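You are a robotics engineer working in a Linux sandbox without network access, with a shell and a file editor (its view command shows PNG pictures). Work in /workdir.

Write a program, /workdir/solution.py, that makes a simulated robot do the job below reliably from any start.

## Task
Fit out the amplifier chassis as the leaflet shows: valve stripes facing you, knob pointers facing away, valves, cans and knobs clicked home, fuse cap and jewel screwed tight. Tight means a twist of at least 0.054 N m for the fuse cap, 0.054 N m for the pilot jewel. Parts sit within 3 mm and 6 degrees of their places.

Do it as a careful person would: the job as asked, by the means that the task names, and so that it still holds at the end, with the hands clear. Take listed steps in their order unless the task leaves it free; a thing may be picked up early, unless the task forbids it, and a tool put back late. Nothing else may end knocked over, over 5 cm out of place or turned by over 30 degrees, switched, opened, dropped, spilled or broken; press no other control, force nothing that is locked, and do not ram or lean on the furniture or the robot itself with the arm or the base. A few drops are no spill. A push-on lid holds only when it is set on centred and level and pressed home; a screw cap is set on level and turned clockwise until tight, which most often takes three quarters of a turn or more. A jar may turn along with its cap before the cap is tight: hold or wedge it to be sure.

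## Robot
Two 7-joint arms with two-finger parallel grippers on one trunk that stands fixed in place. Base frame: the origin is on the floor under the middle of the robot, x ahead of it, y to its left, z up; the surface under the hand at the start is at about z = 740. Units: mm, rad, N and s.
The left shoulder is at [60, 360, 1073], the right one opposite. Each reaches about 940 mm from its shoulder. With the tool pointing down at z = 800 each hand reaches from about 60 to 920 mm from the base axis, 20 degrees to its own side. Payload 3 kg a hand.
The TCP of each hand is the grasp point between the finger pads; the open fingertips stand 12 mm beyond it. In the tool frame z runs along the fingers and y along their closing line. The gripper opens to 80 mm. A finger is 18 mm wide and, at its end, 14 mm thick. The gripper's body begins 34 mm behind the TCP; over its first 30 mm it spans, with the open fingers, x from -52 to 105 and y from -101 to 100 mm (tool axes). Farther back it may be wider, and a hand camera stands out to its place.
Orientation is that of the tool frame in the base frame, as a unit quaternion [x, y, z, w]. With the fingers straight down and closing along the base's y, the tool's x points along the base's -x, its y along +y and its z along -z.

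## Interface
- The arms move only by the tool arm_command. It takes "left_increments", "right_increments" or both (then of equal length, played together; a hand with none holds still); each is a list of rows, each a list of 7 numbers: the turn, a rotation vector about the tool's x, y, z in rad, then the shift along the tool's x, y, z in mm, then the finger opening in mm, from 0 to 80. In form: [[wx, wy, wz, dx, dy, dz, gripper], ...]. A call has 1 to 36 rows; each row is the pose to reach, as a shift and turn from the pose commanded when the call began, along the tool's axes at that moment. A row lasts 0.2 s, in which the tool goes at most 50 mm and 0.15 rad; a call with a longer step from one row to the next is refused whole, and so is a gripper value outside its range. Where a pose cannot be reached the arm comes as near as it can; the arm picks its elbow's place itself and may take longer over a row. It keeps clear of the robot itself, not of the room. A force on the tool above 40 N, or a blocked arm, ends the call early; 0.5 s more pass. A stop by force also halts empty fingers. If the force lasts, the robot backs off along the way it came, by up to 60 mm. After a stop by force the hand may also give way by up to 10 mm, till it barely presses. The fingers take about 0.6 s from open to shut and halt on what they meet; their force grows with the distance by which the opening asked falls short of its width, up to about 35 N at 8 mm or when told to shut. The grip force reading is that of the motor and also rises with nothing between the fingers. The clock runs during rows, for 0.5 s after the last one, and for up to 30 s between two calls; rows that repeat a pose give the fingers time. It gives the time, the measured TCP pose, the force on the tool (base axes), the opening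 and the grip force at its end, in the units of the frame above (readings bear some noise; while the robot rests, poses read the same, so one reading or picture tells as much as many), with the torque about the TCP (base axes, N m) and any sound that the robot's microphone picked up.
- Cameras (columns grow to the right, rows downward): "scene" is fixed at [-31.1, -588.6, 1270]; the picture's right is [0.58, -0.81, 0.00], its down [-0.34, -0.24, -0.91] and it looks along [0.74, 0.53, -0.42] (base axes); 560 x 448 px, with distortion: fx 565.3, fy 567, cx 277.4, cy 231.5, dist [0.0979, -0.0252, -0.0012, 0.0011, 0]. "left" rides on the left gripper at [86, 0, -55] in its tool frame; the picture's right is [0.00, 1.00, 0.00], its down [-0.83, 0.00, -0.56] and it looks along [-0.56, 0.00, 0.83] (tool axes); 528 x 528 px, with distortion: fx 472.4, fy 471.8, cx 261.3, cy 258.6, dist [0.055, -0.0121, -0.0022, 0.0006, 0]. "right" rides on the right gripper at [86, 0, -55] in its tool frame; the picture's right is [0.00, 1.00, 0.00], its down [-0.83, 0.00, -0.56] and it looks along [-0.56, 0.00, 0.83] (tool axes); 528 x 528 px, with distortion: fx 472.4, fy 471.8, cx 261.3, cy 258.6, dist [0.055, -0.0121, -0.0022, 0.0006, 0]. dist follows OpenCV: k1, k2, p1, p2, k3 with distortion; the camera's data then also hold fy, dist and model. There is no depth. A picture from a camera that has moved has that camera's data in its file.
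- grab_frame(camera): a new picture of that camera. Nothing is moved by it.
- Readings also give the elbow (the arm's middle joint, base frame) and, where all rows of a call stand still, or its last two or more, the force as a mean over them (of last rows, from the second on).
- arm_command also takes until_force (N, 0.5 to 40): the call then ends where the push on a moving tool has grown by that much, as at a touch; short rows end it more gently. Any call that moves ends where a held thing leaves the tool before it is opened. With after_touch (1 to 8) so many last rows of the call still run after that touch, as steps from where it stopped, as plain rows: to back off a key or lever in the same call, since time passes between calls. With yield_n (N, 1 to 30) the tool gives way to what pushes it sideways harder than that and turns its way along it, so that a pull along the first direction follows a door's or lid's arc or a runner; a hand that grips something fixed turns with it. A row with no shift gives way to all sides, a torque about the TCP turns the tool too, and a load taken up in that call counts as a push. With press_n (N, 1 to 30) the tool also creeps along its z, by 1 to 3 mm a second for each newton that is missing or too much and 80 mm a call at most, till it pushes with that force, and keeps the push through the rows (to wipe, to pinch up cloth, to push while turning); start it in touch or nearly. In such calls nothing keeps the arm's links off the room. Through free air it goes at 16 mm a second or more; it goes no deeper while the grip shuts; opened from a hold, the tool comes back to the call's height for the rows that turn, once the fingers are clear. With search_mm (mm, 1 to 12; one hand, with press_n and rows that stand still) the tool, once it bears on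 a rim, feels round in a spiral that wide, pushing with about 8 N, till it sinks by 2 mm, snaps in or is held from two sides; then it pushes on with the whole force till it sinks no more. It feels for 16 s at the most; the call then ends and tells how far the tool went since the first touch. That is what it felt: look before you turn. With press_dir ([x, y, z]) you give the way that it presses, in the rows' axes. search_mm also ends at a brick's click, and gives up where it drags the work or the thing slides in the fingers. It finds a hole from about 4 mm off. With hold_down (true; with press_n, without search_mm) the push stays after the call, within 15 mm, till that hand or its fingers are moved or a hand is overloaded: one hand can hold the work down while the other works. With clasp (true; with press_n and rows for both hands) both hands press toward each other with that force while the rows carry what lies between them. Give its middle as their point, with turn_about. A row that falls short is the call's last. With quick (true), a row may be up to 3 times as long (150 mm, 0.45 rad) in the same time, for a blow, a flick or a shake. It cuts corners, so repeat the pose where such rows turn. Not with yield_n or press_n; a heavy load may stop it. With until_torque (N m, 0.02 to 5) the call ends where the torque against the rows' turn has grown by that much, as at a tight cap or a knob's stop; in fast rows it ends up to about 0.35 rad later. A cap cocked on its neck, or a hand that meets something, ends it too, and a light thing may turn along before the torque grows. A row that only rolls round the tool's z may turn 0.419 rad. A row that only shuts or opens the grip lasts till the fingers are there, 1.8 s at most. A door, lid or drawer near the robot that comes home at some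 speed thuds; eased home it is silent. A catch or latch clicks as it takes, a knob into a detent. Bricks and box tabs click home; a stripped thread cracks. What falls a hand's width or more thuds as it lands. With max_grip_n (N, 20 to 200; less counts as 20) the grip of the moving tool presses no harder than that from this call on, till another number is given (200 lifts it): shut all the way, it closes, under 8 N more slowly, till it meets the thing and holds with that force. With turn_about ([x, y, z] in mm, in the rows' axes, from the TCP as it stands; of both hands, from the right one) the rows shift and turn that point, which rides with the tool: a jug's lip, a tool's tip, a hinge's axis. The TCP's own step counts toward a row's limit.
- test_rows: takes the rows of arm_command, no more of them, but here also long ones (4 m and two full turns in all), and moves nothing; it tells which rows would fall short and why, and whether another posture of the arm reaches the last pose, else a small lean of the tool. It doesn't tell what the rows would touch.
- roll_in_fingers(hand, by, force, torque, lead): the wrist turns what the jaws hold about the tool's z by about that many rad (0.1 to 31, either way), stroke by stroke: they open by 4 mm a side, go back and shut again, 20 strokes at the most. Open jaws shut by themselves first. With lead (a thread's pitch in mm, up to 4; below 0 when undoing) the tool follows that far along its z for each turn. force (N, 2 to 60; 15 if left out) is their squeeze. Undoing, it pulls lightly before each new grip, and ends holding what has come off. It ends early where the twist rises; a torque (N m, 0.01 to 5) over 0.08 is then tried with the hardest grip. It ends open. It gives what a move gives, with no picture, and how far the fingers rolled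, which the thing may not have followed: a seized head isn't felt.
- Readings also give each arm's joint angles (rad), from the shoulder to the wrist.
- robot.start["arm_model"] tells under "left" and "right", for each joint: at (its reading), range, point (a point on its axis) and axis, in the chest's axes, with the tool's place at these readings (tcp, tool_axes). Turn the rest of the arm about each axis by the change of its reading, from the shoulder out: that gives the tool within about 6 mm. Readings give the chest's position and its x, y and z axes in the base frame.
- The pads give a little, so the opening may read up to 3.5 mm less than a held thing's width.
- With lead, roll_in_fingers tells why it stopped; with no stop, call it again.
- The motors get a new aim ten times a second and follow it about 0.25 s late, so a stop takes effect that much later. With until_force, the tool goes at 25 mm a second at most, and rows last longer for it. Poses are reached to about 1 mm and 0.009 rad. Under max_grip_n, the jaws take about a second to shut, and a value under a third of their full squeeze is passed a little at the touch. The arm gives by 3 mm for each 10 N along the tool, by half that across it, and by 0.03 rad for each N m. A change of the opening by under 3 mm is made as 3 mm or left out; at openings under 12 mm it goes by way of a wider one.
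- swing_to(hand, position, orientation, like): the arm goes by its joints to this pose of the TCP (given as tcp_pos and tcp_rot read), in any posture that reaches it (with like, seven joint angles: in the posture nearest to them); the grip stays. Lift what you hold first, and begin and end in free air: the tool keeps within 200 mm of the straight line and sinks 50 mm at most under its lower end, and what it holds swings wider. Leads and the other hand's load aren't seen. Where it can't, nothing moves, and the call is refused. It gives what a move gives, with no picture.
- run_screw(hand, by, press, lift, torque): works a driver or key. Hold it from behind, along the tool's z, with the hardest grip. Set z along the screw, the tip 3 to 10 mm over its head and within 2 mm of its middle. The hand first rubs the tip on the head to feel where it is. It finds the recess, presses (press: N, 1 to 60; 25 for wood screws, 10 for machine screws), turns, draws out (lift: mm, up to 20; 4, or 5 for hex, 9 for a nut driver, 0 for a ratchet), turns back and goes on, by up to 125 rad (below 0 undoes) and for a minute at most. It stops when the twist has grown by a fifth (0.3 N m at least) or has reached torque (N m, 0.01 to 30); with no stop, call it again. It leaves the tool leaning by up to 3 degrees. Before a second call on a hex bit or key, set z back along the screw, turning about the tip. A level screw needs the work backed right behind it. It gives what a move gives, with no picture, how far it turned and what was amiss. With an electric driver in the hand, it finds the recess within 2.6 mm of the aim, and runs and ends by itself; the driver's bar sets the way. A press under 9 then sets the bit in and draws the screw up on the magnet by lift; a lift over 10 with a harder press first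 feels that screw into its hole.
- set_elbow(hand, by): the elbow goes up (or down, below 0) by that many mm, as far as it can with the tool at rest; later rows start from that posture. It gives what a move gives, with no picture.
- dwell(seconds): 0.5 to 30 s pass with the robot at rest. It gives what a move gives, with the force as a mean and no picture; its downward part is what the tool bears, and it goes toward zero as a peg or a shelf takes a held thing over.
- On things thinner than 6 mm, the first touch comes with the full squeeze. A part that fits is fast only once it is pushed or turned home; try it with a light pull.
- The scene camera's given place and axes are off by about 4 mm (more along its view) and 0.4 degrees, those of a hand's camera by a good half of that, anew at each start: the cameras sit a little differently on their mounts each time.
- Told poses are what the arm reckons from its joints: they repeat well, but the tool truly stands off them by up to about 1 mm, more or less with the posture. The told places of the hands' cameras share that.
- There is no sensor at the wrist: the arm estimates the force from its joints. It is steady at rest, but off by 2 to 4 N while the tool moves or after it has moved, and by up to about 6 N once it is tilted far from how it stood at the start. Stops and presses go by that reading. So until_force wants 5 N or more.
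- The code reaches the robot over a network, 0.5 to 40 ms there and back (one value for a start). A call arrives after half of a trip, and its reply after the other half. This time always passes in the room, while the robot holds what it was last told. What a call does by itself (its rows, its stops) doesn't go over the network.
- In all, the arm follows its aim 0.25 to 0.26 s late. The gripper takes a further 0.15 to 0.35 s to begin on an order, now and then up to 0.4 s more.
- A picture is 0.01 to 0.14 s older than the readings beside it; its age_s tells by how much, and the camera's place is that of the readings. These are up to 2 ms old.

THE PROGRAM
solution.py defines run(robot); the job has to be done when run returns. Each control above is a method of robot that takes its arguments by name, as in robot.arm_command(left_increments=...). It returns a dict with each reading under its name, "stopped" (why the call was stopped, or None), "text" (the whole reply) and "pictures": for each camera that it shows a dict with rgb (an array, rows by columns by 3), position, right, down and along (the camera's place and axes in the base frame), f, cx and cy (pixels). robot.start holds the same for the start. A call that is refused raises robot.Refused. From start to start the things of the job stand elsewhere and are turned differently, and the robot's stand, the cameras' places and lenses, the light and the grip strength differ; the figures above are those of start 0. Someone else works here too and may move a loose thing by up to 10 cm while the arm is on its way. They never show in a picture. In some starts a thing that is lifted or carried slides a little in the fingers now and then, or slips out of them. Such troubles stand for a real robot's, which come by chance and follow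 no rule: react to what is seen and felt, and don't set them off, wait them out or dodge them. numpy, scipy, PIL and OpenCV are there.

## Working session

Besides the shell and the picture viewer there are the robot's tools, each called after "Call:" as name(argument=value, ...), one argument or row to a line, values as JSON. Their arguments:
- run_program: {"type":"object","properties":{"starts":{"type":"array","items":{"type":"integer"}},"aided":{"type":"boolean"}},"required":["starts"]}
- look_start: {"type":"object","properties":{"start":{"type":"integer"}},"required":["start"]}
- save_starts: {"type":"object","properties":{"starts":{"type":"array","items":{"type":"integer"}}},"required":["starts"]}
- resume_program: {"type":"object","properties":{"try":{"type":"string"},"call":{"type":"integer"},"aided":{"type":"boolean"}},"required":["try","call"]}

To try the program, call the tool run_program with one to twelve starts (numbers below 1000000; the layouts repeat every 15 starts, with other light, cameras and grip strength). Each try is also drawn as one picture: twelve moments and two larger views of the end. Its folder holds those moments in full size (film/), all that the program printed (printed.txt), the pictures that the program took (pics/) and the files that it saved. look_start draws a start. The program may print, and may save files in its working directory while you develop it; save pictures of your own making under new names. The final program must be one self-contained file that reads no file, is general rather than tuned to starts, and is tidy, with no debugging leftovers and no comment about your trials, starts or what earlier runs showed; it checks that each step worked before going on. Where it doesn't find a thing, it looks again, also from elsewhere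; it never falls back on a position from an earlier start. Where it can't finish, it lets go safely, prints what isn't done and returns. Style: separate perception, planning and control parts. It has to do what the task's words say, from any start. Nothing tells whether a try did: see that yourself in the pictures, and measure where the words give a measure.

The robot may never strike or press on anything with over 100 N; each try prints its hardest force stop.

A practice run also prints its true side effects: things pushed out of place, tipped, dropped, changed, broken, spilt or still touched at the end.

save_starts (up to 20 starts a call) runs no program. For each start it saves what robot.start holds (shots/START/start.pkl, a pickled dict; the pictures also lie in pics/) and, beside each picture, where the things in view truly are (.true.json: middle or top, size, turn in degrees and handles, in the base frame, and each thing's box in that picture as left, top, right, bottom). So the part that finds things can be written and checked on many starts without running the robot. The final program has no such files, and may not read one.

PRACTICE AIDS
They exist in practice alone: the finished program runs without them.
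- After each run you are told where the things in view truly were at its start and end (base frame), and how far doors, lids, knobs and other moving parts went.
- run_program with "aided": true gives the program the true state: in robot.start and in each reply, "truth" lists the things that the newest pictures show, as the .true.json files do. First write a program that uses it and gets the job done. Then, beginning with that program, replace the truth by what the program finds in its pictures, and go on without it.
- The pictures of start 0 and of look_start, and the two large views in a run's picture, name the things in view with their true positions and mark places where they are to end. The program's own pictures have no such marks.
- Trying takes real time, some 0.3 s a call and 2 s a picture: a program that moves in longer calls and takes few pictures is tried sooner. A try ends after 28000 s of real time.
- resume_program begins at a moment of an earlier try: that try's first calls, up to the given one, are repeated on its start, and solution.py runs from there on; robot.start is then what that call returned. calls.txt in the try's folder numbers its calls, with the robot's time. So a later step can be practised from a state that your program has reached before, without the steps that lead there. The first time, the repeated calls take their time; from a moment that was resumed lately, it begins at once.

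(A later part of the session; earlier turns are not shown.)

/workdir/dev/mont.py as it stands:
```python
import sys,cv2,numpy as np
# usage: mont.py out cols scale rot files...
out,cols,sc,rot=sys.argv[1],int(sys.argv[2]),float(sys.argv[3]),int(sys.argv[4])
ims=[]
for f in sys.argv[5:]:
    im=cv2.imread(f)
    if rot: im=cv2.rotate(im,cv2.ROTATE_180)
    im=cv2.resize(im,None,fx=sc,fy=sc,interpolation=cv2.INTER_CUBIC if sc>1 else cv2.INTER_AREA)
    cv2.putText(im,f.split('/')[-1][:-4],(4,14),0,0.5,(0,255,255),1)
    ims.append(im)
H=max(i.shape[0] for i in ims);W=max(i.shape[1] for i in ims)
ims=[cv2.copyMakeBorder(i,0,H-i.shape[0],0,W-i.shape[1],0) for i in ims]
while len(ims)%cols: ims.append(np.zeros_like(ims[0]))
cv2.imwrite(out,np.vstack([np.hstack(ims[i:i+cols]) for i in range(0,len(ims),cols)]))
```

View /workdir/tmp/a.png

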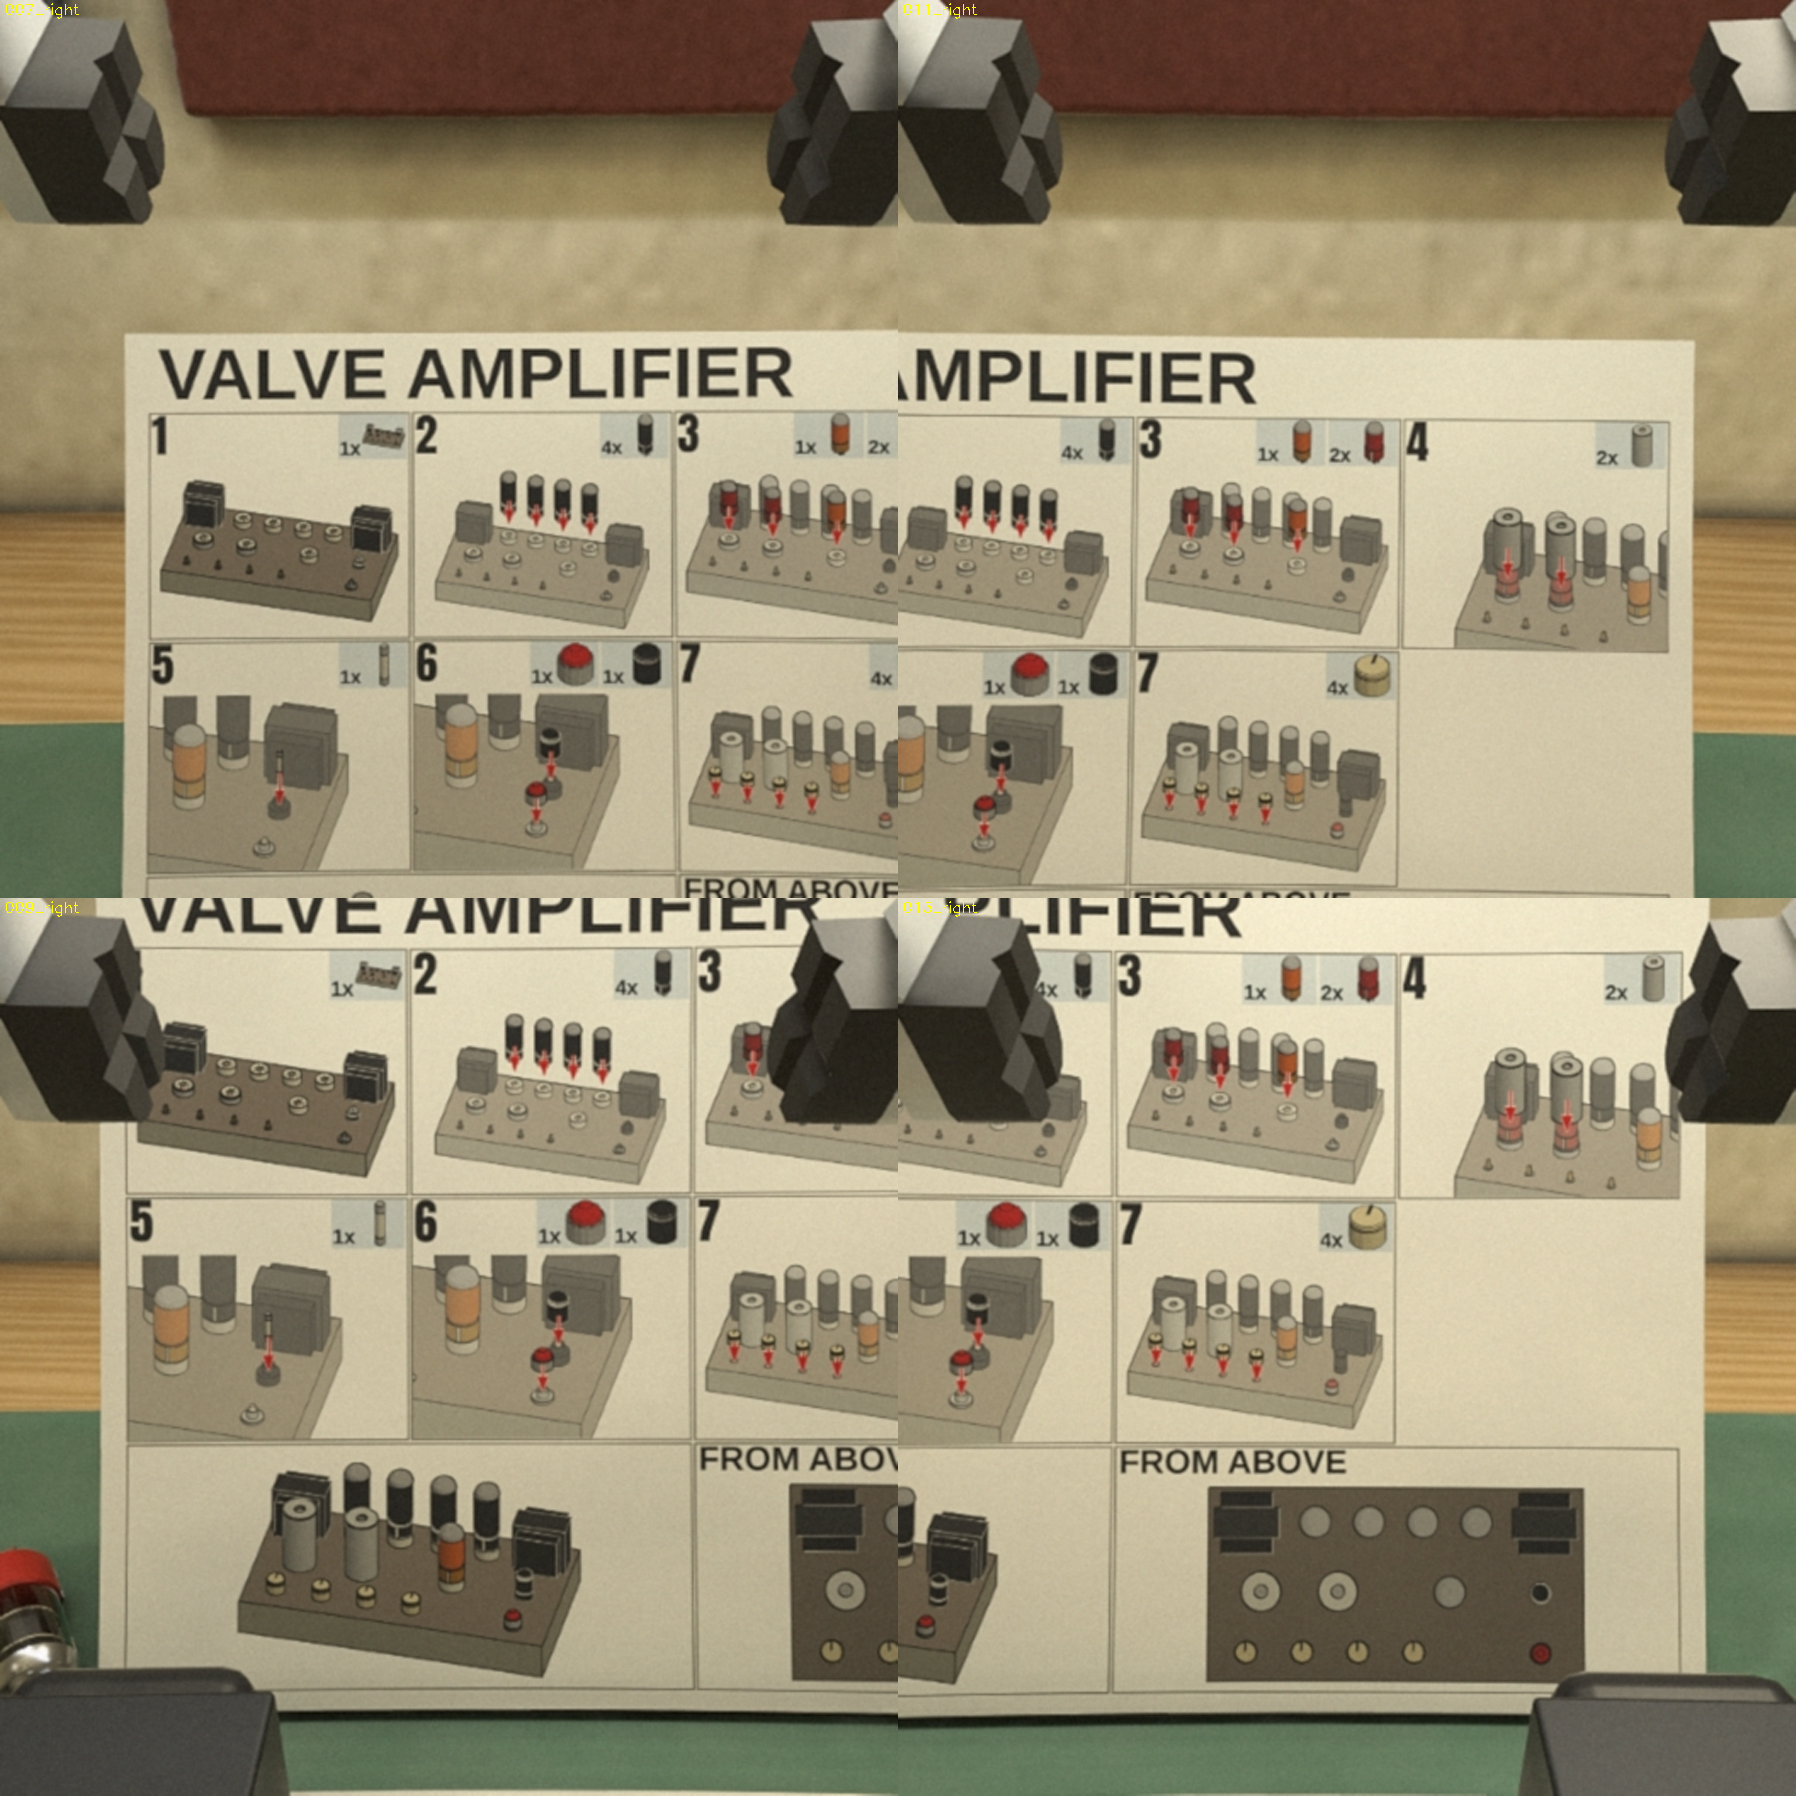

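View /workdir/tmp/b.png

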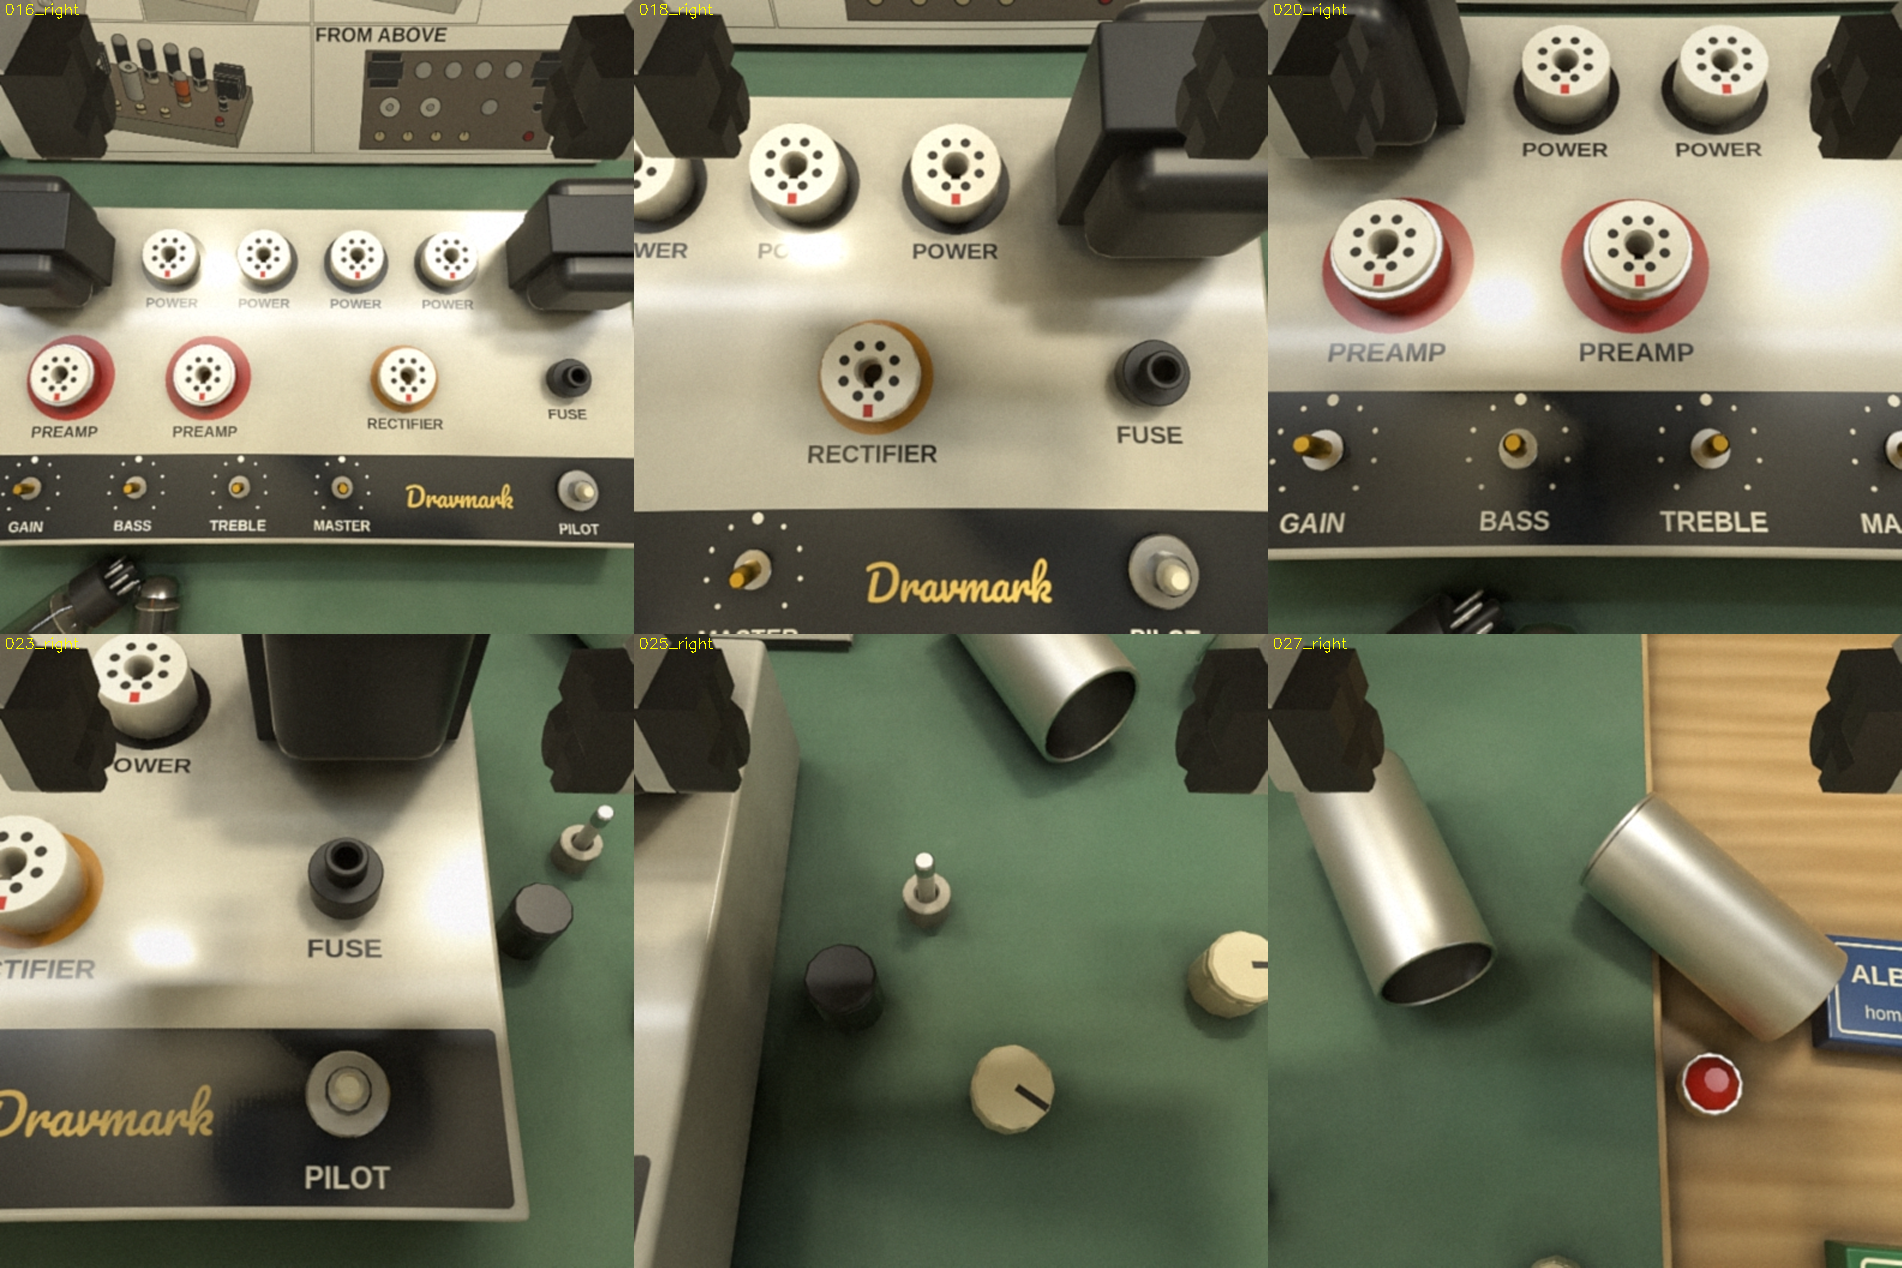

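View /workdir/tmp/c.png

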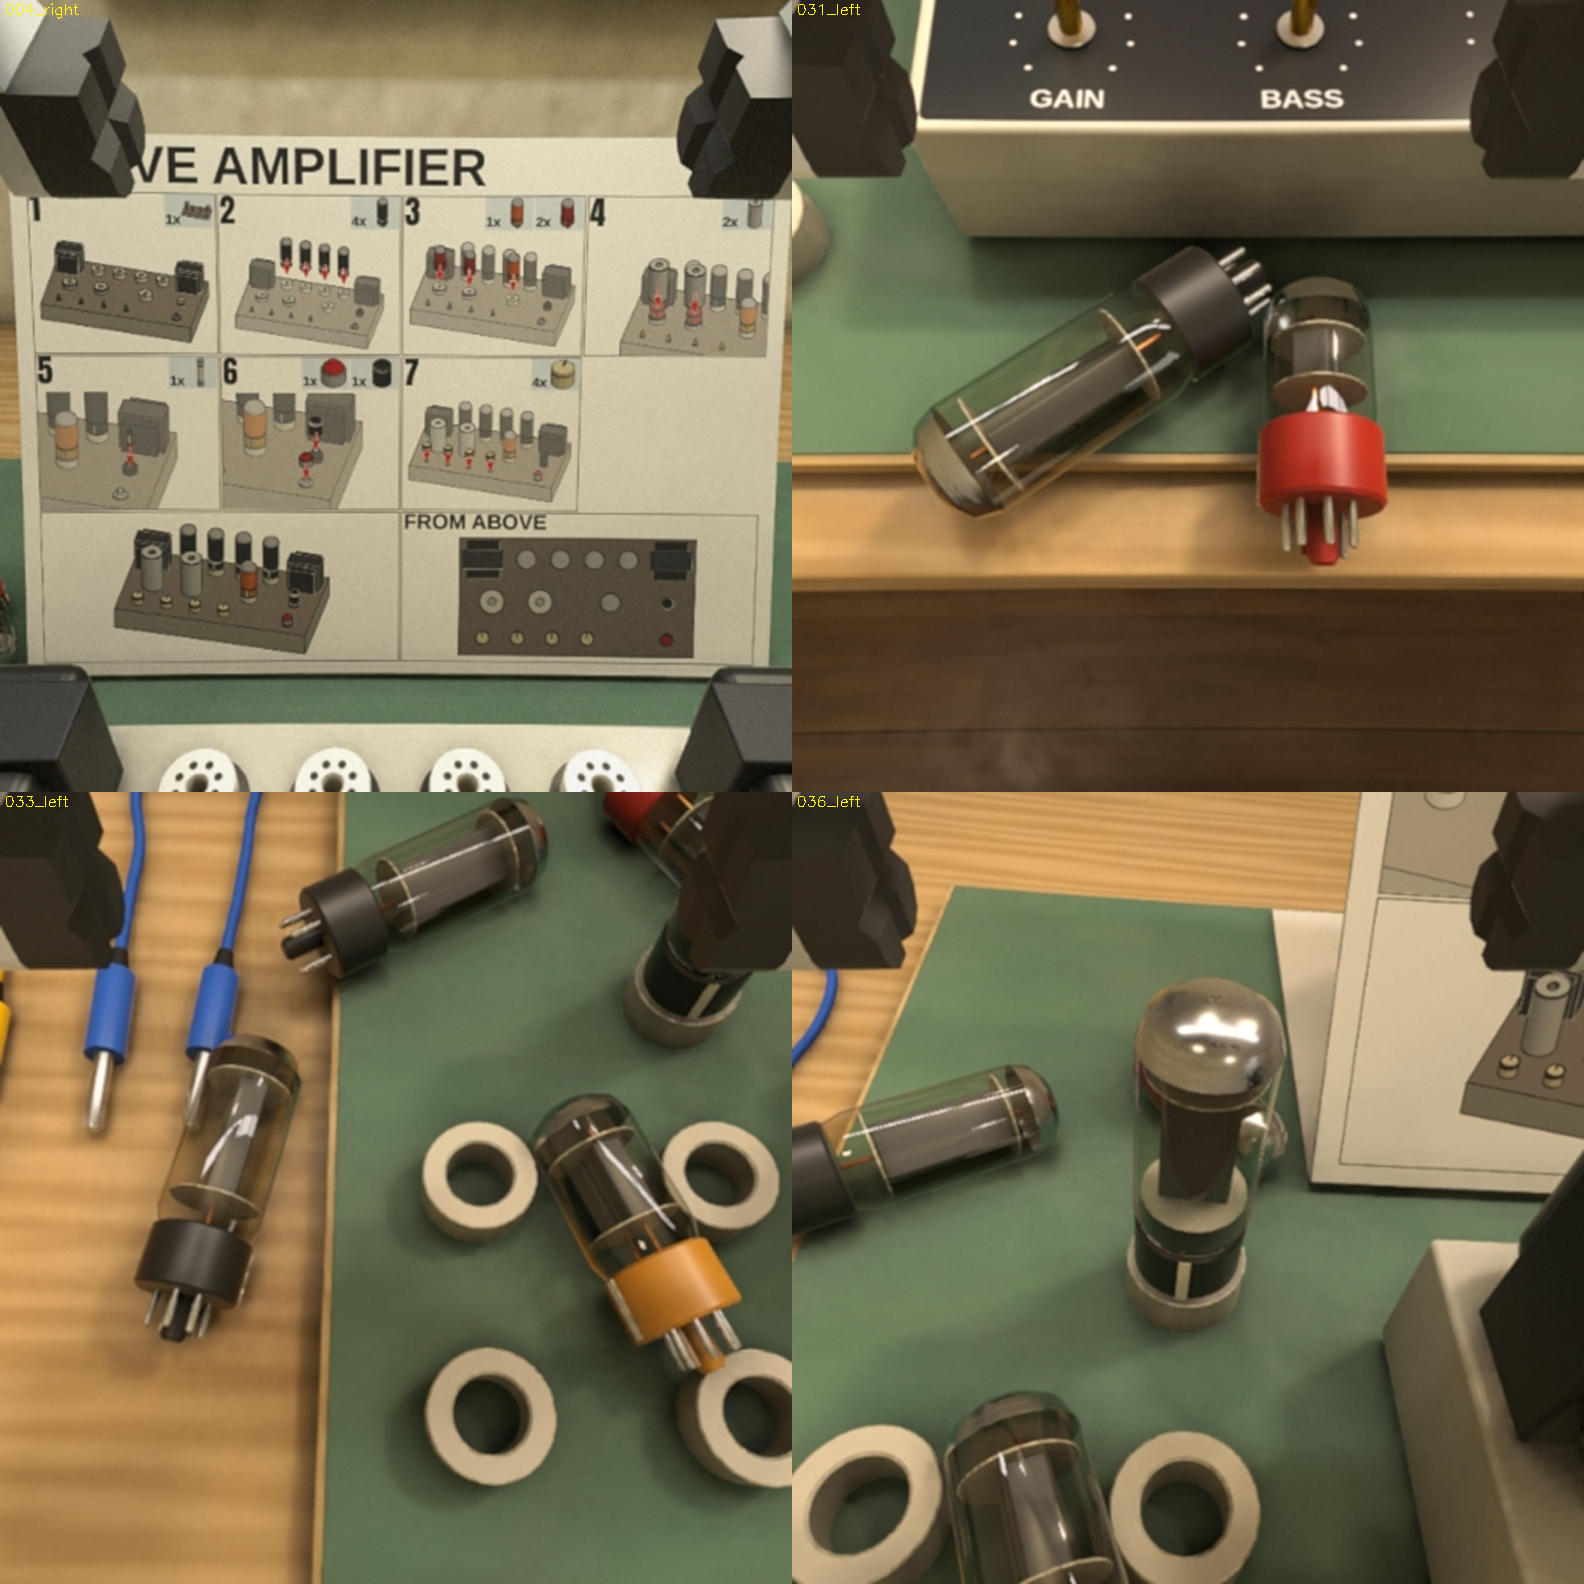

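```bash
cd /workdir
cat > dev/base0.py <<'EOF'
import numpy as np, cv2, time, pickle
from scipy.spatial.transform import Rotation as Rot
np.set_printoptions(precision=2,suppress=True,linewidth=160)
def unit(v):
    v=np.asarray(v,float); return v/np.linalg.norm(v)
CAM_P=np.array([86.,0,-55]); 
_a=np.arctan2(0.5612,0.8277)
CAM_R=np.array([[0,1,0],[-np.cos(_a),0,-np.sin(_a)],[-np.sin(_a),0,np.cos(_a)]]).T
DOWN=np.diag([-1.,1,-1])
def Rz(d): return Rot.from_euler('z',d,degrees=True).as_matrix()
def Ry(d): return Rot.from_euler('y',d,degrees=True).as_matrix()
def Rx(d): return Rot.from_euler('x',d,degrees=True).as_matrix()
class Bot:
    def __init__(s,robot):
        s.r=robot; s.last=robot.start; s.grip={h:min(80,s.last[h+'_opening']) for h in ('left','right')}
        s.cmd={h:s.pose(h) for h in ('left','right')}; s.pics=[]; s.verbose=True
    def pose(s,h):
        return np.array(s.last[h+'_tcp_pos'],float),Rot.from_quat(s.last[h+'_tcp_rot']).as_matrix()
    def err(s,h):
        p,R=s.pose(h); return p-s.cmd[h][0], np.degrees(Rot.from_matrix(R@s.cmd[h][1].T).as_rotvec())
    def call(s,name,**kw):
        t=time.time(); c=s.last['clock']
        r=getattr(s.r,name)(**kw)
        if 'clock' in r and name!='grab_frame': s.last=r
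        s.dt=(time.time()-t, s.last['clock']-c)
        return r
    def extra(s):
        return [l for l in s.last['text'].split('\n') if not l.startswith(('left_','right_','chest','clock','left joints','right joints'))]
    def rep(s,h,tag=''):
        print(tag,h,'real %.1f sim %.1f'%s.dt,'pos',s.pose(h)[0],'err',*s.err(h),'F',s.last[h+'_force'],'T',s.last[h+'_wrist_torque'],'op',s.last[h+'_opening'],s.last[h+'_finger_force'],s.last['stopped'],s.extra())
    def move(s,h,p,R=None,grip=None,v=45,w=0.14,hold=0,**kw):
        p0,R0=s.cmd[h]
        if R is None: R=R0
        if grip is not None: s.grip[h]=grip
        d=R0.T@(np.asarray(p,float)-p0); rv=Rot.from_matrix(R0.T@R).as_rotvec()
        n=int(max(1,np.ceil(np.linalg.norm(d)/v),np.ceil(np.linalg.norm(rv)/w)))
        rows=[list(rv*k/n)+list(d*k/n)+[s.grip[h]] for k in range(1,n+1)]
        rows+=[rows[-1]]*hold
        s.call('arm_command',**{h+'_increments':rows},**kw)
        s.cmd[h]=(np.asarray(p,float),R)
        if s.verbose: s.rep(h,'move')
        if s.last['stopped'] or 'press_n' in kw: s.cmd[h]=s.pose(h)
        return s.last
    def jaw(s,h,g,**kw):
        return s.move(h,*s.cmd[h],grip=g,**kw)
    def grab(s,c):
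        r=s.call('grab_frame',camera=c)
        pic=dict(r['pictures'][c]); pic['cam']=c
        if c!='scene': pic['tcp']=s.pose(c); pic['joints']=s.last[c+'_joint angles']
        pic['other']={h:s.pose(h) for h in ('left','right')}
        pic['truth']=r.get('truth')
        s.pics.append(pic)
        return pic
    def look(s,h,cam,target,up,**kw):
        z=unit(np.asarray(target,float)-cam); x=unit(np.cross(z,up)); y=np.cross(z,x)
        R=np.c_[x,y,z]@CAM_R.T
        s.move(h,np.asarray(cam)-R@CAM_P,R,**kw)
        return s.grab(h)
    def save(s,name='pics.pkl'):
        pickle.dump(s.pics,open(name,'wb'))
EOF
cat dev/base0.py > solution.py; cat >> solution.py <<'EOF'
def run(robot):
    b=Bot(robot); T=time.time(); print('wall',T)
    dn=np.array([0,0,-1.])
    # right hand poses for the left camera
    b.move('right',[480,-20,1100],Rz(90)@DOWN)
    b.call('dwell',seconds=1); b.rep('right','dwell')
    b.call('dwell',seconds=10); b.rep('right','dwell')
    b.look('left',np.array([480.,330,1160]),[480,-20,1160],dn)
    b.move('right',[480,-20,1100],Rz(0)@DOWN)
    b.grab('left')
    b.look('left',np.array([480.,240,1100]),[480,-20,1100],dn)
    b.move('right',[480,50,1100],Rz(90)@DOWN,grip=30)
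    b.grab('left')
    b.move('right',[480,50,1100],Rz(50)@DOWN,grip=60)
    b.grab('left')
    b.move('right',[480,30,1100],Rz(0)@DOWN,grip=0)
    b.grab('left'); r=b.grab('right')
    print(r.keys())
    t=b.call('test_rows',right_increments=[[0,0,0,-500,0,0,80]]); print(b.dt,t)
    t=b.call('test_rows',right_increments=[[0,0,0,-50,0,0,80]]); print(b.dt,t)
    t=b.call('swing_to',hand='right',position=[500,-200,1050],orientation=list(Rot.from_matrix(Rz(170)@DOWN).as_quat())); print(b.dt,t['text'])
    b.save(); print('wall',time.time(),time.time()-T)
EOF
```

```text
(no output)
```

Call:
run_program(
  starts=[0,1],
)

```text
start 0: the program ran to its end; ended at 33 s after 19 calls; force stops 0; side effects: none; picture: runs/003_start0/film.png
truly, at the start (base frame, mm): amplifier chassis middle [648.0, 25.0, 811.0], turned -90.0 degrees; mains fuse middle [681.0, -220.0, 768.0], turned -90.0 degrees; power valve middle [694.0, 439.0, 756.0], turned 82.0 degrees; power valve middle [802.0, 375.0, 768.0], turned 30.0 degrees; power valve middle [499.0, 173.0, 768.0], turned -144.0 degrees; power valve middle [764.0, 280.0, 807.0], turned -96.0 degrees; preamp valve middle [487.0, 116.0, 768.0], turned 78.0 degrees; preamp valve middle [837.0, 275.0, 767.0], turned -66.0 degrees; rectifier valve middle [673.0, 310.0, 769.0], turned -58.0 degrees; screening can middle [786.0, -259.0, 772.0], turned 56.0 degrees; screening can middle [772.0, -370.0, 769.0], turned -90.0 degrees; pointer knob middle [482.0, -277.0, 761.0], turned 154.0 degrees; pointer knob middle [616.0, -246.0, 761.0], turned 145.0 degrees; pointer knob middle [465.0, -117.0, 751.0], turned 86.0 degrees; pointer knob middle [653.0, -319.0, 761.0], turned 179.0 degrees; fuse cap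 middle [646.0, -196.0, 764.0], turned 97.0 degrees
truly, at the end (base frame, mm): amplifier chassis middle [648.0, 25.0, 811.0], turned -90.0 degrees; mains fuse middle [681.0, -220.0, 768.0], turned -90.0 degrees; screening can middle [786.0, -259.0, 772.0], turned 56.0 degrees; screening can middle [772.0, -370.0, 769.0], turned -90.0 degrees; pointer knob middle [482.0, -277.0, 761.0], turned 154.0 degrees; pointer knob middle [616.0, -246.0, 761.0], turned 145.0 degrees; pointer knob middle [465.0, -117.0, 751.0], turned 86.0 degrees; pointer knob middle [653.0, -319.0, 761.0], turned 179.0 degrees; fuse cap middle [646.0, -196.0, 764.0], turned 97.0 degrees; pilot jewel middle [717.0, -371.0, 750.0], turned 2.0 degrees; plectrum tin middle [528.0, -430.0, 748.0], turned -84.0 degrees; tuner box middle [633.0, -428.0, 749.0], turned -3.0 degrees
.   -20.2 1100.4] err [ 0.  -0.2  0.4] [-0.08  0.24 -0.16] F [0.8, 0.3, 0.4] T [0.12, 0.08, 0.0] op 80.2 0.1 None []
move left real 3.2 sim 3.2 pos [ 479.4  235.6 1200.9] err [-0.6  -0.61  0.58] [ 0.19 -0.22 -0.07] F [0.9, -1.4, -4.3] T [-0.24, 0.1, -0.25] op 80.2 0.0 None []
move right real 2.0 sim 2.9 pos [ 479.9  -20.2 1100.6] err [-0.1 -0.2  0.6] [ 0.   -0.11  0.  ] F [0.0, -0.9, -1.1] T [0.15, 0.13, 0.02] op 80.2 0.0 None []
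move left real 0.8 sim 1.1 pos [ 479.5  146.2 1140.7] err [-0.5  -0.01  0.38] [ 0.12 -0.07  0.04] F [-1.1, -1.5, -1.8] T [-0.06, -0.04, 0.2] op 80.2 0.0 None []
move right real 1.9 sim 2.9 pos [ 479.5   49.6 1100.2] err [-0.5 -0.4  0.2] [-0.24 -0.24  0.  ] F [0.3, -0.9, -0.4] T [0.28, -0.06, 0.1] op 29.6 0.0 None []
move right real 1.4 sim 1.6 pos [ 479.4   49.8 1099.9] err [-0.6 -0.2 -0.1] [ 0.21  0.1  -0.2 ] F [-0.7, 0.1, -1.9] T [0.07, -0.17, 0.07] op 59.7 0.0 None []
move right real 1.2 sim 2.0 pos [ 480.2   29.8 1100.1] err [ 0.2 -0.2  0.1] [-0.11  0.   -0.34] F [0.3, 0.3, -1.7] T [0.03, 0.02, 0.14] op 0.0 27.0 None []
dict_keys(['position', 'right', 'down', 'along', 'f', 'cx', 'cy', 'fy', 'dist', 'model', 'age_s', 'rgb', 'cam', 'tcp', 'joints', 'other', 'truth'])
(0.516880989074707, 0.0) {'stopped': None, 'text': 'right hand would fall short: row 1 (row 1: the arm is stretched; short by 258.0 mm and 0.0 rad; no clear posture reaches the last pose from here)', 'right hand would fall short': 'row 1 (row 1: the arm is stretched; short by 258.0 mm and 0.0 rad; no clear posture reaches the last pose from here)', 'pictures': {}}
(0.1251692771911621, 0.0) {'stopped': None, 'text': 'every row is in reach', 'every row is in reach': '', 'pictures': {}}
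(3.002744197845459, 4.600000000000001) clock: 33.2
left_tcp_pos: [479.6, 146.0, 1140.5]
left_tcp_rot: [0.625, 0.625, -0.33, 0.331]
left_force: [-0.2, -2.6, -2.3]
left_wrist_torque: [-0.04, 0.07, 0.19]
left_opening: 80.2
left_finger_force: 0.0
left_joint angles: [0.634, -0.396, -0.401, 2.456, 0.969, 1.021, -1.852]
left_elbow: [37.1, 416.9, 1394.1]
right_tcp_pos: [500.4, -199.6, 1050.0]
right_tcp_rot: [0.996, -0.086, 0.001, 0.0]
right_force: [0.2, 0.9, -1.3]
right_wrist_torque: [-0.05, 0.1, 0.01]
right_opening: 0.0
right_finger_force: 26.7
right_joint angles: [1.644, -0.607, -1.176, 2.328, -0.616, 1.154, -2.149]
right_elbow: [147.1, -507.9, 1351.0]
chest position: [0.1, -0.1, 1073.0]
chest axes: [[1.0, 0.0, 0.0], [0.0, 1.0, 0.0], [0.0, 0.0, 1.0]]
wall 1798263495.9531026 31.25532102584839

start 1: the program ran to its end; ended at 34 s after 19 calls; force stops 0; side effects: none; picture: runs/003_start1/film.png
truly, at the start (base frame, mm): amplifier chassis middle [502.0, -21.0, 811.0], turned -91.0 degrees; mains fuse middle [531.0, -266.0, 768.0], turned -91.0 degrees; power valve middle [359.0, 15.0, 768.0], turned 180.0 degrees; power valve middle [384.0, 181.0, 768.0], turned 3.0 degrees; power valve middle [627.0, 268.0, 768.0], turned 65.0 degrees; power valve middle [622.0, 232.0, 807.0], turned -98.0 degrees; preamp valve middle [731.0, 296.0, 768.0], turned 30.0 degrees; preamp valve middle [550.0, 233.0, 793.0], turned -79.0 degrees; rectifier valve middle [604.0, 377.0, 756.0], turned 88.0 degrees; screening can middle [590.0, -279.0, 772.0], turned -100.0 degrees; screening can middle [337.0, -287.0, 772.0], turned 19.0 degrees; pointer knob middle [574.0, -373.0, 761.0], turned -10.0 degrees; pointer knob middle [355.0, -361.0, 761.0], turned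 105.0 degrees; pointer knob middle [332.0, -412.0, 749.0], turned -91.0 degrees; pointer knob middle [701.0, -372.0, 761.0], turned 157.0 degrees; fuse cap middle [473.0, -284.0, 764.0], turned -1.0 degrees
truly, at the end (base frame, mm): amplifier chassis middle [502.0, -21.0, 811.0], turned -91.0 degrees; mains fuse middle [531.0, -266.0, 768.0], turned -91.0 degrees; power valve middle [359.0, 15.0, 768.0], turned 180.0 degrees; power valve middle [384.0, 181.0, 768.0], turned 3.0 degrees; power valve middle [627.0, 268.0, 768.0], turned 65.0 degrees; power valve middle [622.0, 232.0, 807.0], turned -98.0 degrees; preamp valve middle [731.0, 296.0, 768.0], turned 30.0 degrees; preamp valve middle [550.0, 233.0, 793.0], turned -79.0 degrees; rectifier valve middle [604.0, 377.0, 756.0], turned 88.0 degrees; screening can middle [337.0, -287.0, 772.0], turned 19.0 degrees; pointer knob middle [574.0, -373.0, 761.0], turned -10.0 degrees; pointer knob middle [355.0, -361.0, 761.0], turned 105.0 degrees; pointer knob middle [332.0, -412.0, 749.0], turned -91.0 degrees; pointer knob middle [701.0, -372.0, 761.0], turned 157.0 degrees; fuse cap middle [473.0, -284.0, 764.0], turned -1.0 degrees; pilot jewel middle [574.0, -329.0, 762.0], turned -167.0 degrees
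.2 1099.9] err [ 0.1 -0.2 -0.1] [-0.08  0.24 -0.16] F [1.4, -0.9, 0.2] T [0.25, -0.1, 0.09] op 80.1 0.2 None []
move left real 2.7 sim 3.1 pos [ 479.7  236.2 1201. ] err [-0.3  -0.01  0.68] [ 0.05 -0.36  0.01] F [0.4, -1.3, 0.0] T [0.18, 0.13, -0.1] op 80.1 0.1 None []
move right real 2.6 sim 3.0 pos [ 479.9  -19.7 1099.9] err [-0.1  0.3 -0.1] [-0.23 -0.11 -0.23] F [-0.7, -0.1, -0.8] T [0.27, -0.32, 0.12] op 80.1 0.0 None []
move left real 1.0 sim 1.3 pos [ 479.9  146.1 1140.1] err [-0.1  -0.11 -0.22] [ 0.05 -0.14  0.08] F [0.1, -1.3, 0.4] T [0.17, 0.1, -0.02] op 80.1 0.1 None []
move right real 1.8 sim 3.0 pos [ 479.4   49.5 1100.1] err [-0.6 -0.5  0.1] [-0.08  0.24  0.  ] F [0.4, -1.9, -0.9] T [0.55, -0.07, 0.0] op 30.3 0.0 None []
move right real 1.5 sim 1.6 pos [ 479.8   49.9 1100. ] err [-0.2 -0.1  0. ] [-0.06 -0.15 -0.1 ] F [0.0, 0.2, 0.2] T [0.07, -0.07, 0.02] op 60.3 0.1 None []
move right real 1.7 sim 2.0 pos [ 479.9   29.8 1099.6] err [-0.1 -0.2 -0.4] [ 0.11 -0.23  0.11] F [-0.1, 0.6, -0.6] T [0.0, 0.07, 0.11] op 0.0 25.1 None []
dict_keys(['position', 'right', 'down', 'along', 'f', 'cx', 'cy', 'fy', 'dist', 'model', 'age_s', 'rgb', 'cam', 'tcp', 'joints', 'other', 'truth'])
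(0.5404267311096191, 0.0) {'stopped': None, 'text': 'right hand would fall short: row 1 (row 1: the arm is stretched; short by 257.0 mm and 0.0 rad; no clear posture reaches the last pose from here)', 'right hand would fall short': 'row 1 (row 1: the arm is stretched; short by 257.0 mm and 0.0 rad; no clear posture reaches the last pose from here)', 'pictures': {}}
(0.13320326805114746, 0.0) {'stopped': None, 'text': 'every row is in reach', 'every row is in reach': '', 'pictures': {}}
(3.304170846939087, 4.799999999999997) clock: 33.9
left_tcp_pos: [479.9, 146.3, 1140.3]
left_tcp_rot: [0.625, 0.625, -0.33, 0.332]
left_force: [-0.4, 0.2, 1.6]
left_wrist_torque: [0.13, 0.05, 0.05]
left_opening: 80.1
left_finger_force: 0.0
left_joint angles: [0.712, -0.412, -0.469, 2.459, 0.944, 0.997, -1.838]
left_elbow: [40.0, 427.0, 1392.1]
right_tcp_pos: [500.0, -200.3, 1049.5]
right_tcp_rot: [0.996, -0.087, -0.002, 0.001]
right_force: [-1.0, -0.1, 0.5]
right_wrist_torque: [0.19, -0.28, 0.33]
right_opening: 0.0
right_finger_force: 26.1
right_joint angles: [1.642, -0.606, -1.176, 2.327, -0.611, 1.157, -2.15]
right_elbow: [147.0, -508.1, 1351.0]
chest position: [-0.0, 0.1, 1073.0]
chest axes: [[1.0, 0.0, 0.0], [0.0, 1.0, -0.0001], [0.0, 0.0001, 1.0]]
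wall 1798263496.2643745 32.82905101776123
```

```bash
cd /workdir; ls runs runs/003*; cat runs/003*/printed.txt; grep wall runs/00[34]*/printed.txt
```

```text
runs:
002_start0
003_start0
003_start1

runs/003_start0:
calls.txt
film
film.png
pics
pics.pkl
printed.txt
solution.py

runs/003_start1:
calls.txt
film
film.png
pics
pics.pkl
printed.txt
solution.py
wall 1798263464.6977825
move right real 2.2 sim 3.0 pos [ 479.9  -20.  1100.4] err [-0.1  0.   0.4] [-0.16  0.16  0.16] F [1.0, 0.3, 0.4] T [0.09, 0.1, 0.0] op 80.2 0.1 None []
dwell right real 0.8 sim 1.5 pos [ 480.   -20.2 1100.5] err [ 0.  -0.2  0.5] [-0.08  0.24 -0.16] F [0.9, 0.3, 0.4] T [0.11, 0.07, 0.01] op 80.2 0.1 None []
dwell right real 5.2 sim 10.4 pos [ 480.   -20.2 1100.4] err [ 0.  -0.2  0.4] [-0.08  0.24 -0.16] F [0.8, 0.3, 0.4] T [0.12, 0.08, 0.0] op 80.2 0.1 None []
move left real 3.2 sim 3.2 pos [ 479.4  235.6 1200.9] err [-0.6  -0.61  0.58] [ 0.19 -0.22 -0.07] F [0.9, -1.4, -4.3] T [-0.24, 0.1, -0.25] op 80.2 0.0 None []
move right real 2.0 sim 2.9 pos [ 479.9  -20.2 1100.6] err [-0.1 -0.2  0.6] [ 0.   -0.11  0.  ] F [0.0, -0.9, -1.1] T [0.15, 0.13, 0.02] op 80.2 0.0 None []
move left real 0.8 sim 1.1 pos [ 479.5  146.2 1140.7] err [-0.5  -0.01  0.38] [ 0.12 -0.07  0.04] F [-1.1, -1.5, -1.8] T [-0.06, -0.04, 0.2] op 80.2 0.0 None []
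move right real 1.9 sim 2.9 pos [ 479.5   49.6 1100.2] err [-0.5 -0.4  0.2] [-0.24 -0.24  0.  ] F [0.3, -0.9, -0.4] T [0.28, -0.06, 0.1] op 29.6 0.0 None []
move right real 1.4 sim 1.6 pos [ 479.4   49.8 1099.9] err [-0.6 -0.2 -0.1] [ 0.21  0.1  -0.2 ] F [-0.7, 0.1, -1.9] T [0.07, -0.17, 0.07] op 59.7 0.0 None []
move right real 1.2 sim 2.0 pos [ 480.2   29.8 1100.1] err [ 0.2 -0.2  0.1] [-0.11  0.   -0.34] F [0.3, 0.3, -1.7] T [0.03, 0.02, 0.14] op 0.0 27.0 None []
dict_keys(['position', 'right', 'down', 'along', 'f', 'cx', 'cy', 'fy', 'dist', 'model', 'age_s', 'rgb', 'cam', 'tcp', 'joints', 'other', 'truth'])
(0.516880989074707, 0.0) {'stopped': None, 'text': 'right hand would fall short: row 1 (row 1: the arm is stretched; short by 258.0 mm and 0.0 rad; no clear posture reaches the last pose from here)', 'right hand would fall short': 'row 1 (row 1: the arm is stretched; short by 258.0 mm and 0.0 rad; no clear posture reaches the last pose from here)', 'pictures': {}}
(0.1251692771911621, 0.0) {'stopped': None, 'text': 'every row is in reach', 'every row is in reach': '', 'pictures': {}}
(3.002744197845459, 4.600000000000001) clock: 33.2
left_tcp_pos: [479.6, 146.0, 1140.5]
left_tcp_rot: [0.625, 0.625, -0.33, 0.331]
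left_force: [-0.2, -2.6, -2.3]
left_wrist_torque: [-0.04, 0.07, 0.19]
left_opening: 80.2
left_finger_force: 0.0
left_joint angles: [0.634, -0.396, -0.401, 2.456, 0.969, 1.021, -1.852]
left_elbow: [37.1, 416.9, 1394.1]
right_tcp_pos: [500.4, -199.6, 1050.0]
right_tcp_rot: [0.996, -0.086, 0.001, 0.0]
right_force: [0.2, 0.9, -1.3]
right_wrist_torque: [-0.05, 0.1, 0.01]
right_opening: 0.0
right_finger_force: 26.7
right_joint angles: [1.644, -0.607, -1.176, 2.328, -0.616, 1.154, -2.149]
right_elbow: [147.1, -507.9, 1351.0]
chest position: [0.1, -0.1, 1073.0]
chest axes: [[1.0, 0.0, 0.0], [0.0, 1.0, 0.0], [0.0, 0.0, 1.0]]
wall 1798263495.9531026 31.25532102584839
wall 1798263463.435324
move right real 2.5 sim 3.0 pos [ 480.1  -20.5 1099.6] err [ 0.1 -0.5 -0.4] [-0.16  0.32  0.08] F [0.5, -1.4, 0.1] T [0.33, -0.21, 0.1] op 80.1 0.0 None []
dwell right real 1.0 sim 1.5 pos [ 480.1  -20.2 1099.9] err [ 0.1 -0.2 -0.1] [-0.08  0.24 -0.16] F [1.4, -1.0, 0.3] T [0.25, -0.11, 0.09] op 80.1 0.0 None []
dwell right real 5.3 sim 10.6 pos [ 480.1  -20.2 1099.9] err [ 0.1 -0.2 -0.1] [-0.08  0.24 -0.16] F [1.4, -0.9, 0.2] T [0.25, -0.1, 0.09] op 80.1 0.2 None []
move left real 2.7 sim 3.1 pos [ 479.7  236.2 1201. ] err [-0.3  -0.01  0.68] [ 0.05 -0.36  0.01] F [0.4, -1.3, 0.0] T [0.18, 0.13, -0.1] op 80.1 0.1 None []
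move right real 2.6 sim 3.0 pos [ 479.9  -19.7 1099.9] err [-0.1  0.3 -0.1] [-0.23 -0.11 -0.23] F [-0.7, -0.1, -0.8] T [0.27, -0.32, 0.12] op 80.1 0.0 None []
move left real 1.0 sim 1.3 pos [ 479.9  146.1 1140.1] err [-0.1  -0.11 -0.22] [ 0.05 -0.14  0.08] F [0.1, -1.3, 0.4] T [0.17, 0.1, -0.02] op 80.1 0.1 None []
move right real 1.8 sim 3.0 pos [ 479.4   49.5 1100.1] err [-0.6 -0.5  0.1] [-0.08  0.24  0.  ] F [0.4, -1.9, -0.9] T [0.55, -0.07, 0.0] op 30.3 0.0 None []
move right real 1.5 sim 1.6 pos [ 479.8   49.9 1100. ] err [-0.2 -0.1  0. ] [-0.06 -0.15 -0.1 ] F [0.0, 0.2, 0.2] T [0.07, -0.07, 0.02] op 60.3 0.1 None []
move right real 1.7 sim 2.0 pos [ 479.9   29.8 1099.6] err [-0.1 -0.2 -0.4] [ 0.11 -0.23  0.11] F [-0.1, 0.6, -0.6] T [0.0, 0.07, 0.11] op 0.0 25.1 None []
dict_keys(['position', 'right', 'down', 'along', 'f', 'cx', 'cy', 'fy', 'dist', 'model', 'age_s', 'rgb', 'cam', 'tcp', 'joints', 'other', 'truth'])
(0.5404267311096191, 0.0) {'stopped': None, 'text': 'right hand would fall short: row 1 (row 1: the arm is stretched; short by 257.0 mm and 0.0 rad; no clear posture reaches the last pose from here)', 'right hand would fall short': 'row 1 (row 1: the arm is stretched; short by 257.0 mm and 0.0 rad; no clear posture reaches the last pose from here)', 'pictures': {}}
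(0.13320326805114746, 0.0) {'stopped': None, 'text': 'every row is in reach', 'every row is in reach': '', 'pictures': {}}
(3.304170846939087, 4.799999999999997) clock: 33.9
left_tcp_pos: [479.9, 146.3, 1140.3]
left_tcp_rot: [0.625, 0.625, -0.33, 0.332]
left_force: [-0.4, 0.2, 1.6]
left_wrist_torque: [0.13, 0.05, 0.05]
left_opening: 80.1
left_finger_force: 0.0
left_joint angles: [0.712, -0.412, -0.469, 2.459, 0.944, 0.997, -1.838]
left_elbow: [40.0, 427.0, 1392.1]
right_tcp_pos: [500.0, -200.3, 1049.5]
right_tcp_rot: [0.996, -0.087, -0.002, 0.001]
right_force: [-1.0, -0.1, 0.5]
right_wrist_torque: [0.19, -0.28, 0.33]
right_opening: 0.0
right_finger_force: 26.1
right_joint angles: [1.642, -0.606, -1.176, 2.327, -0.611, 1.157, -2.15]
right_elbow: [147.0, -508.1, 1351.0]
chest position: [-0.0, 0.1, 1073.0]
chest axes: [[1.0, 0.0, 0.0], [0.0, 1.0, -0.0001], [0.0, 0.0001, 1.0]]
wall 1798263496.2643745 32.82905101776123
runs/003_start0/printed.txt:wall 1798263464.6977825
runs/003_start0/printed.txt:wall 1798263495.9531026 31.25532102584839
runs/003_start1/printed.txt:wall 1798263463.435324
runs/003_start1/printed.txt:wall 1798263496.2643745 32.82905101776123
```

```bash
cd /workdir; P=runs/003_start0/pics; ls $P; python3 dev/mont.py tmp/a.png 3 1.2 1 $(ls $P/*.png | grep -v 000_)
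```

```text
000_left.json
000_left.png
000_right.json
000_right.png
000_scene.json
000_scene.png
006_left.json
006_left.png
009_left.json
009_left.png
011_left.json
011_left.png
013_left.json
013_left.png
016_left.json
016_left.png
018_left.json
018_left.png
019_right.json
019_right.png
```

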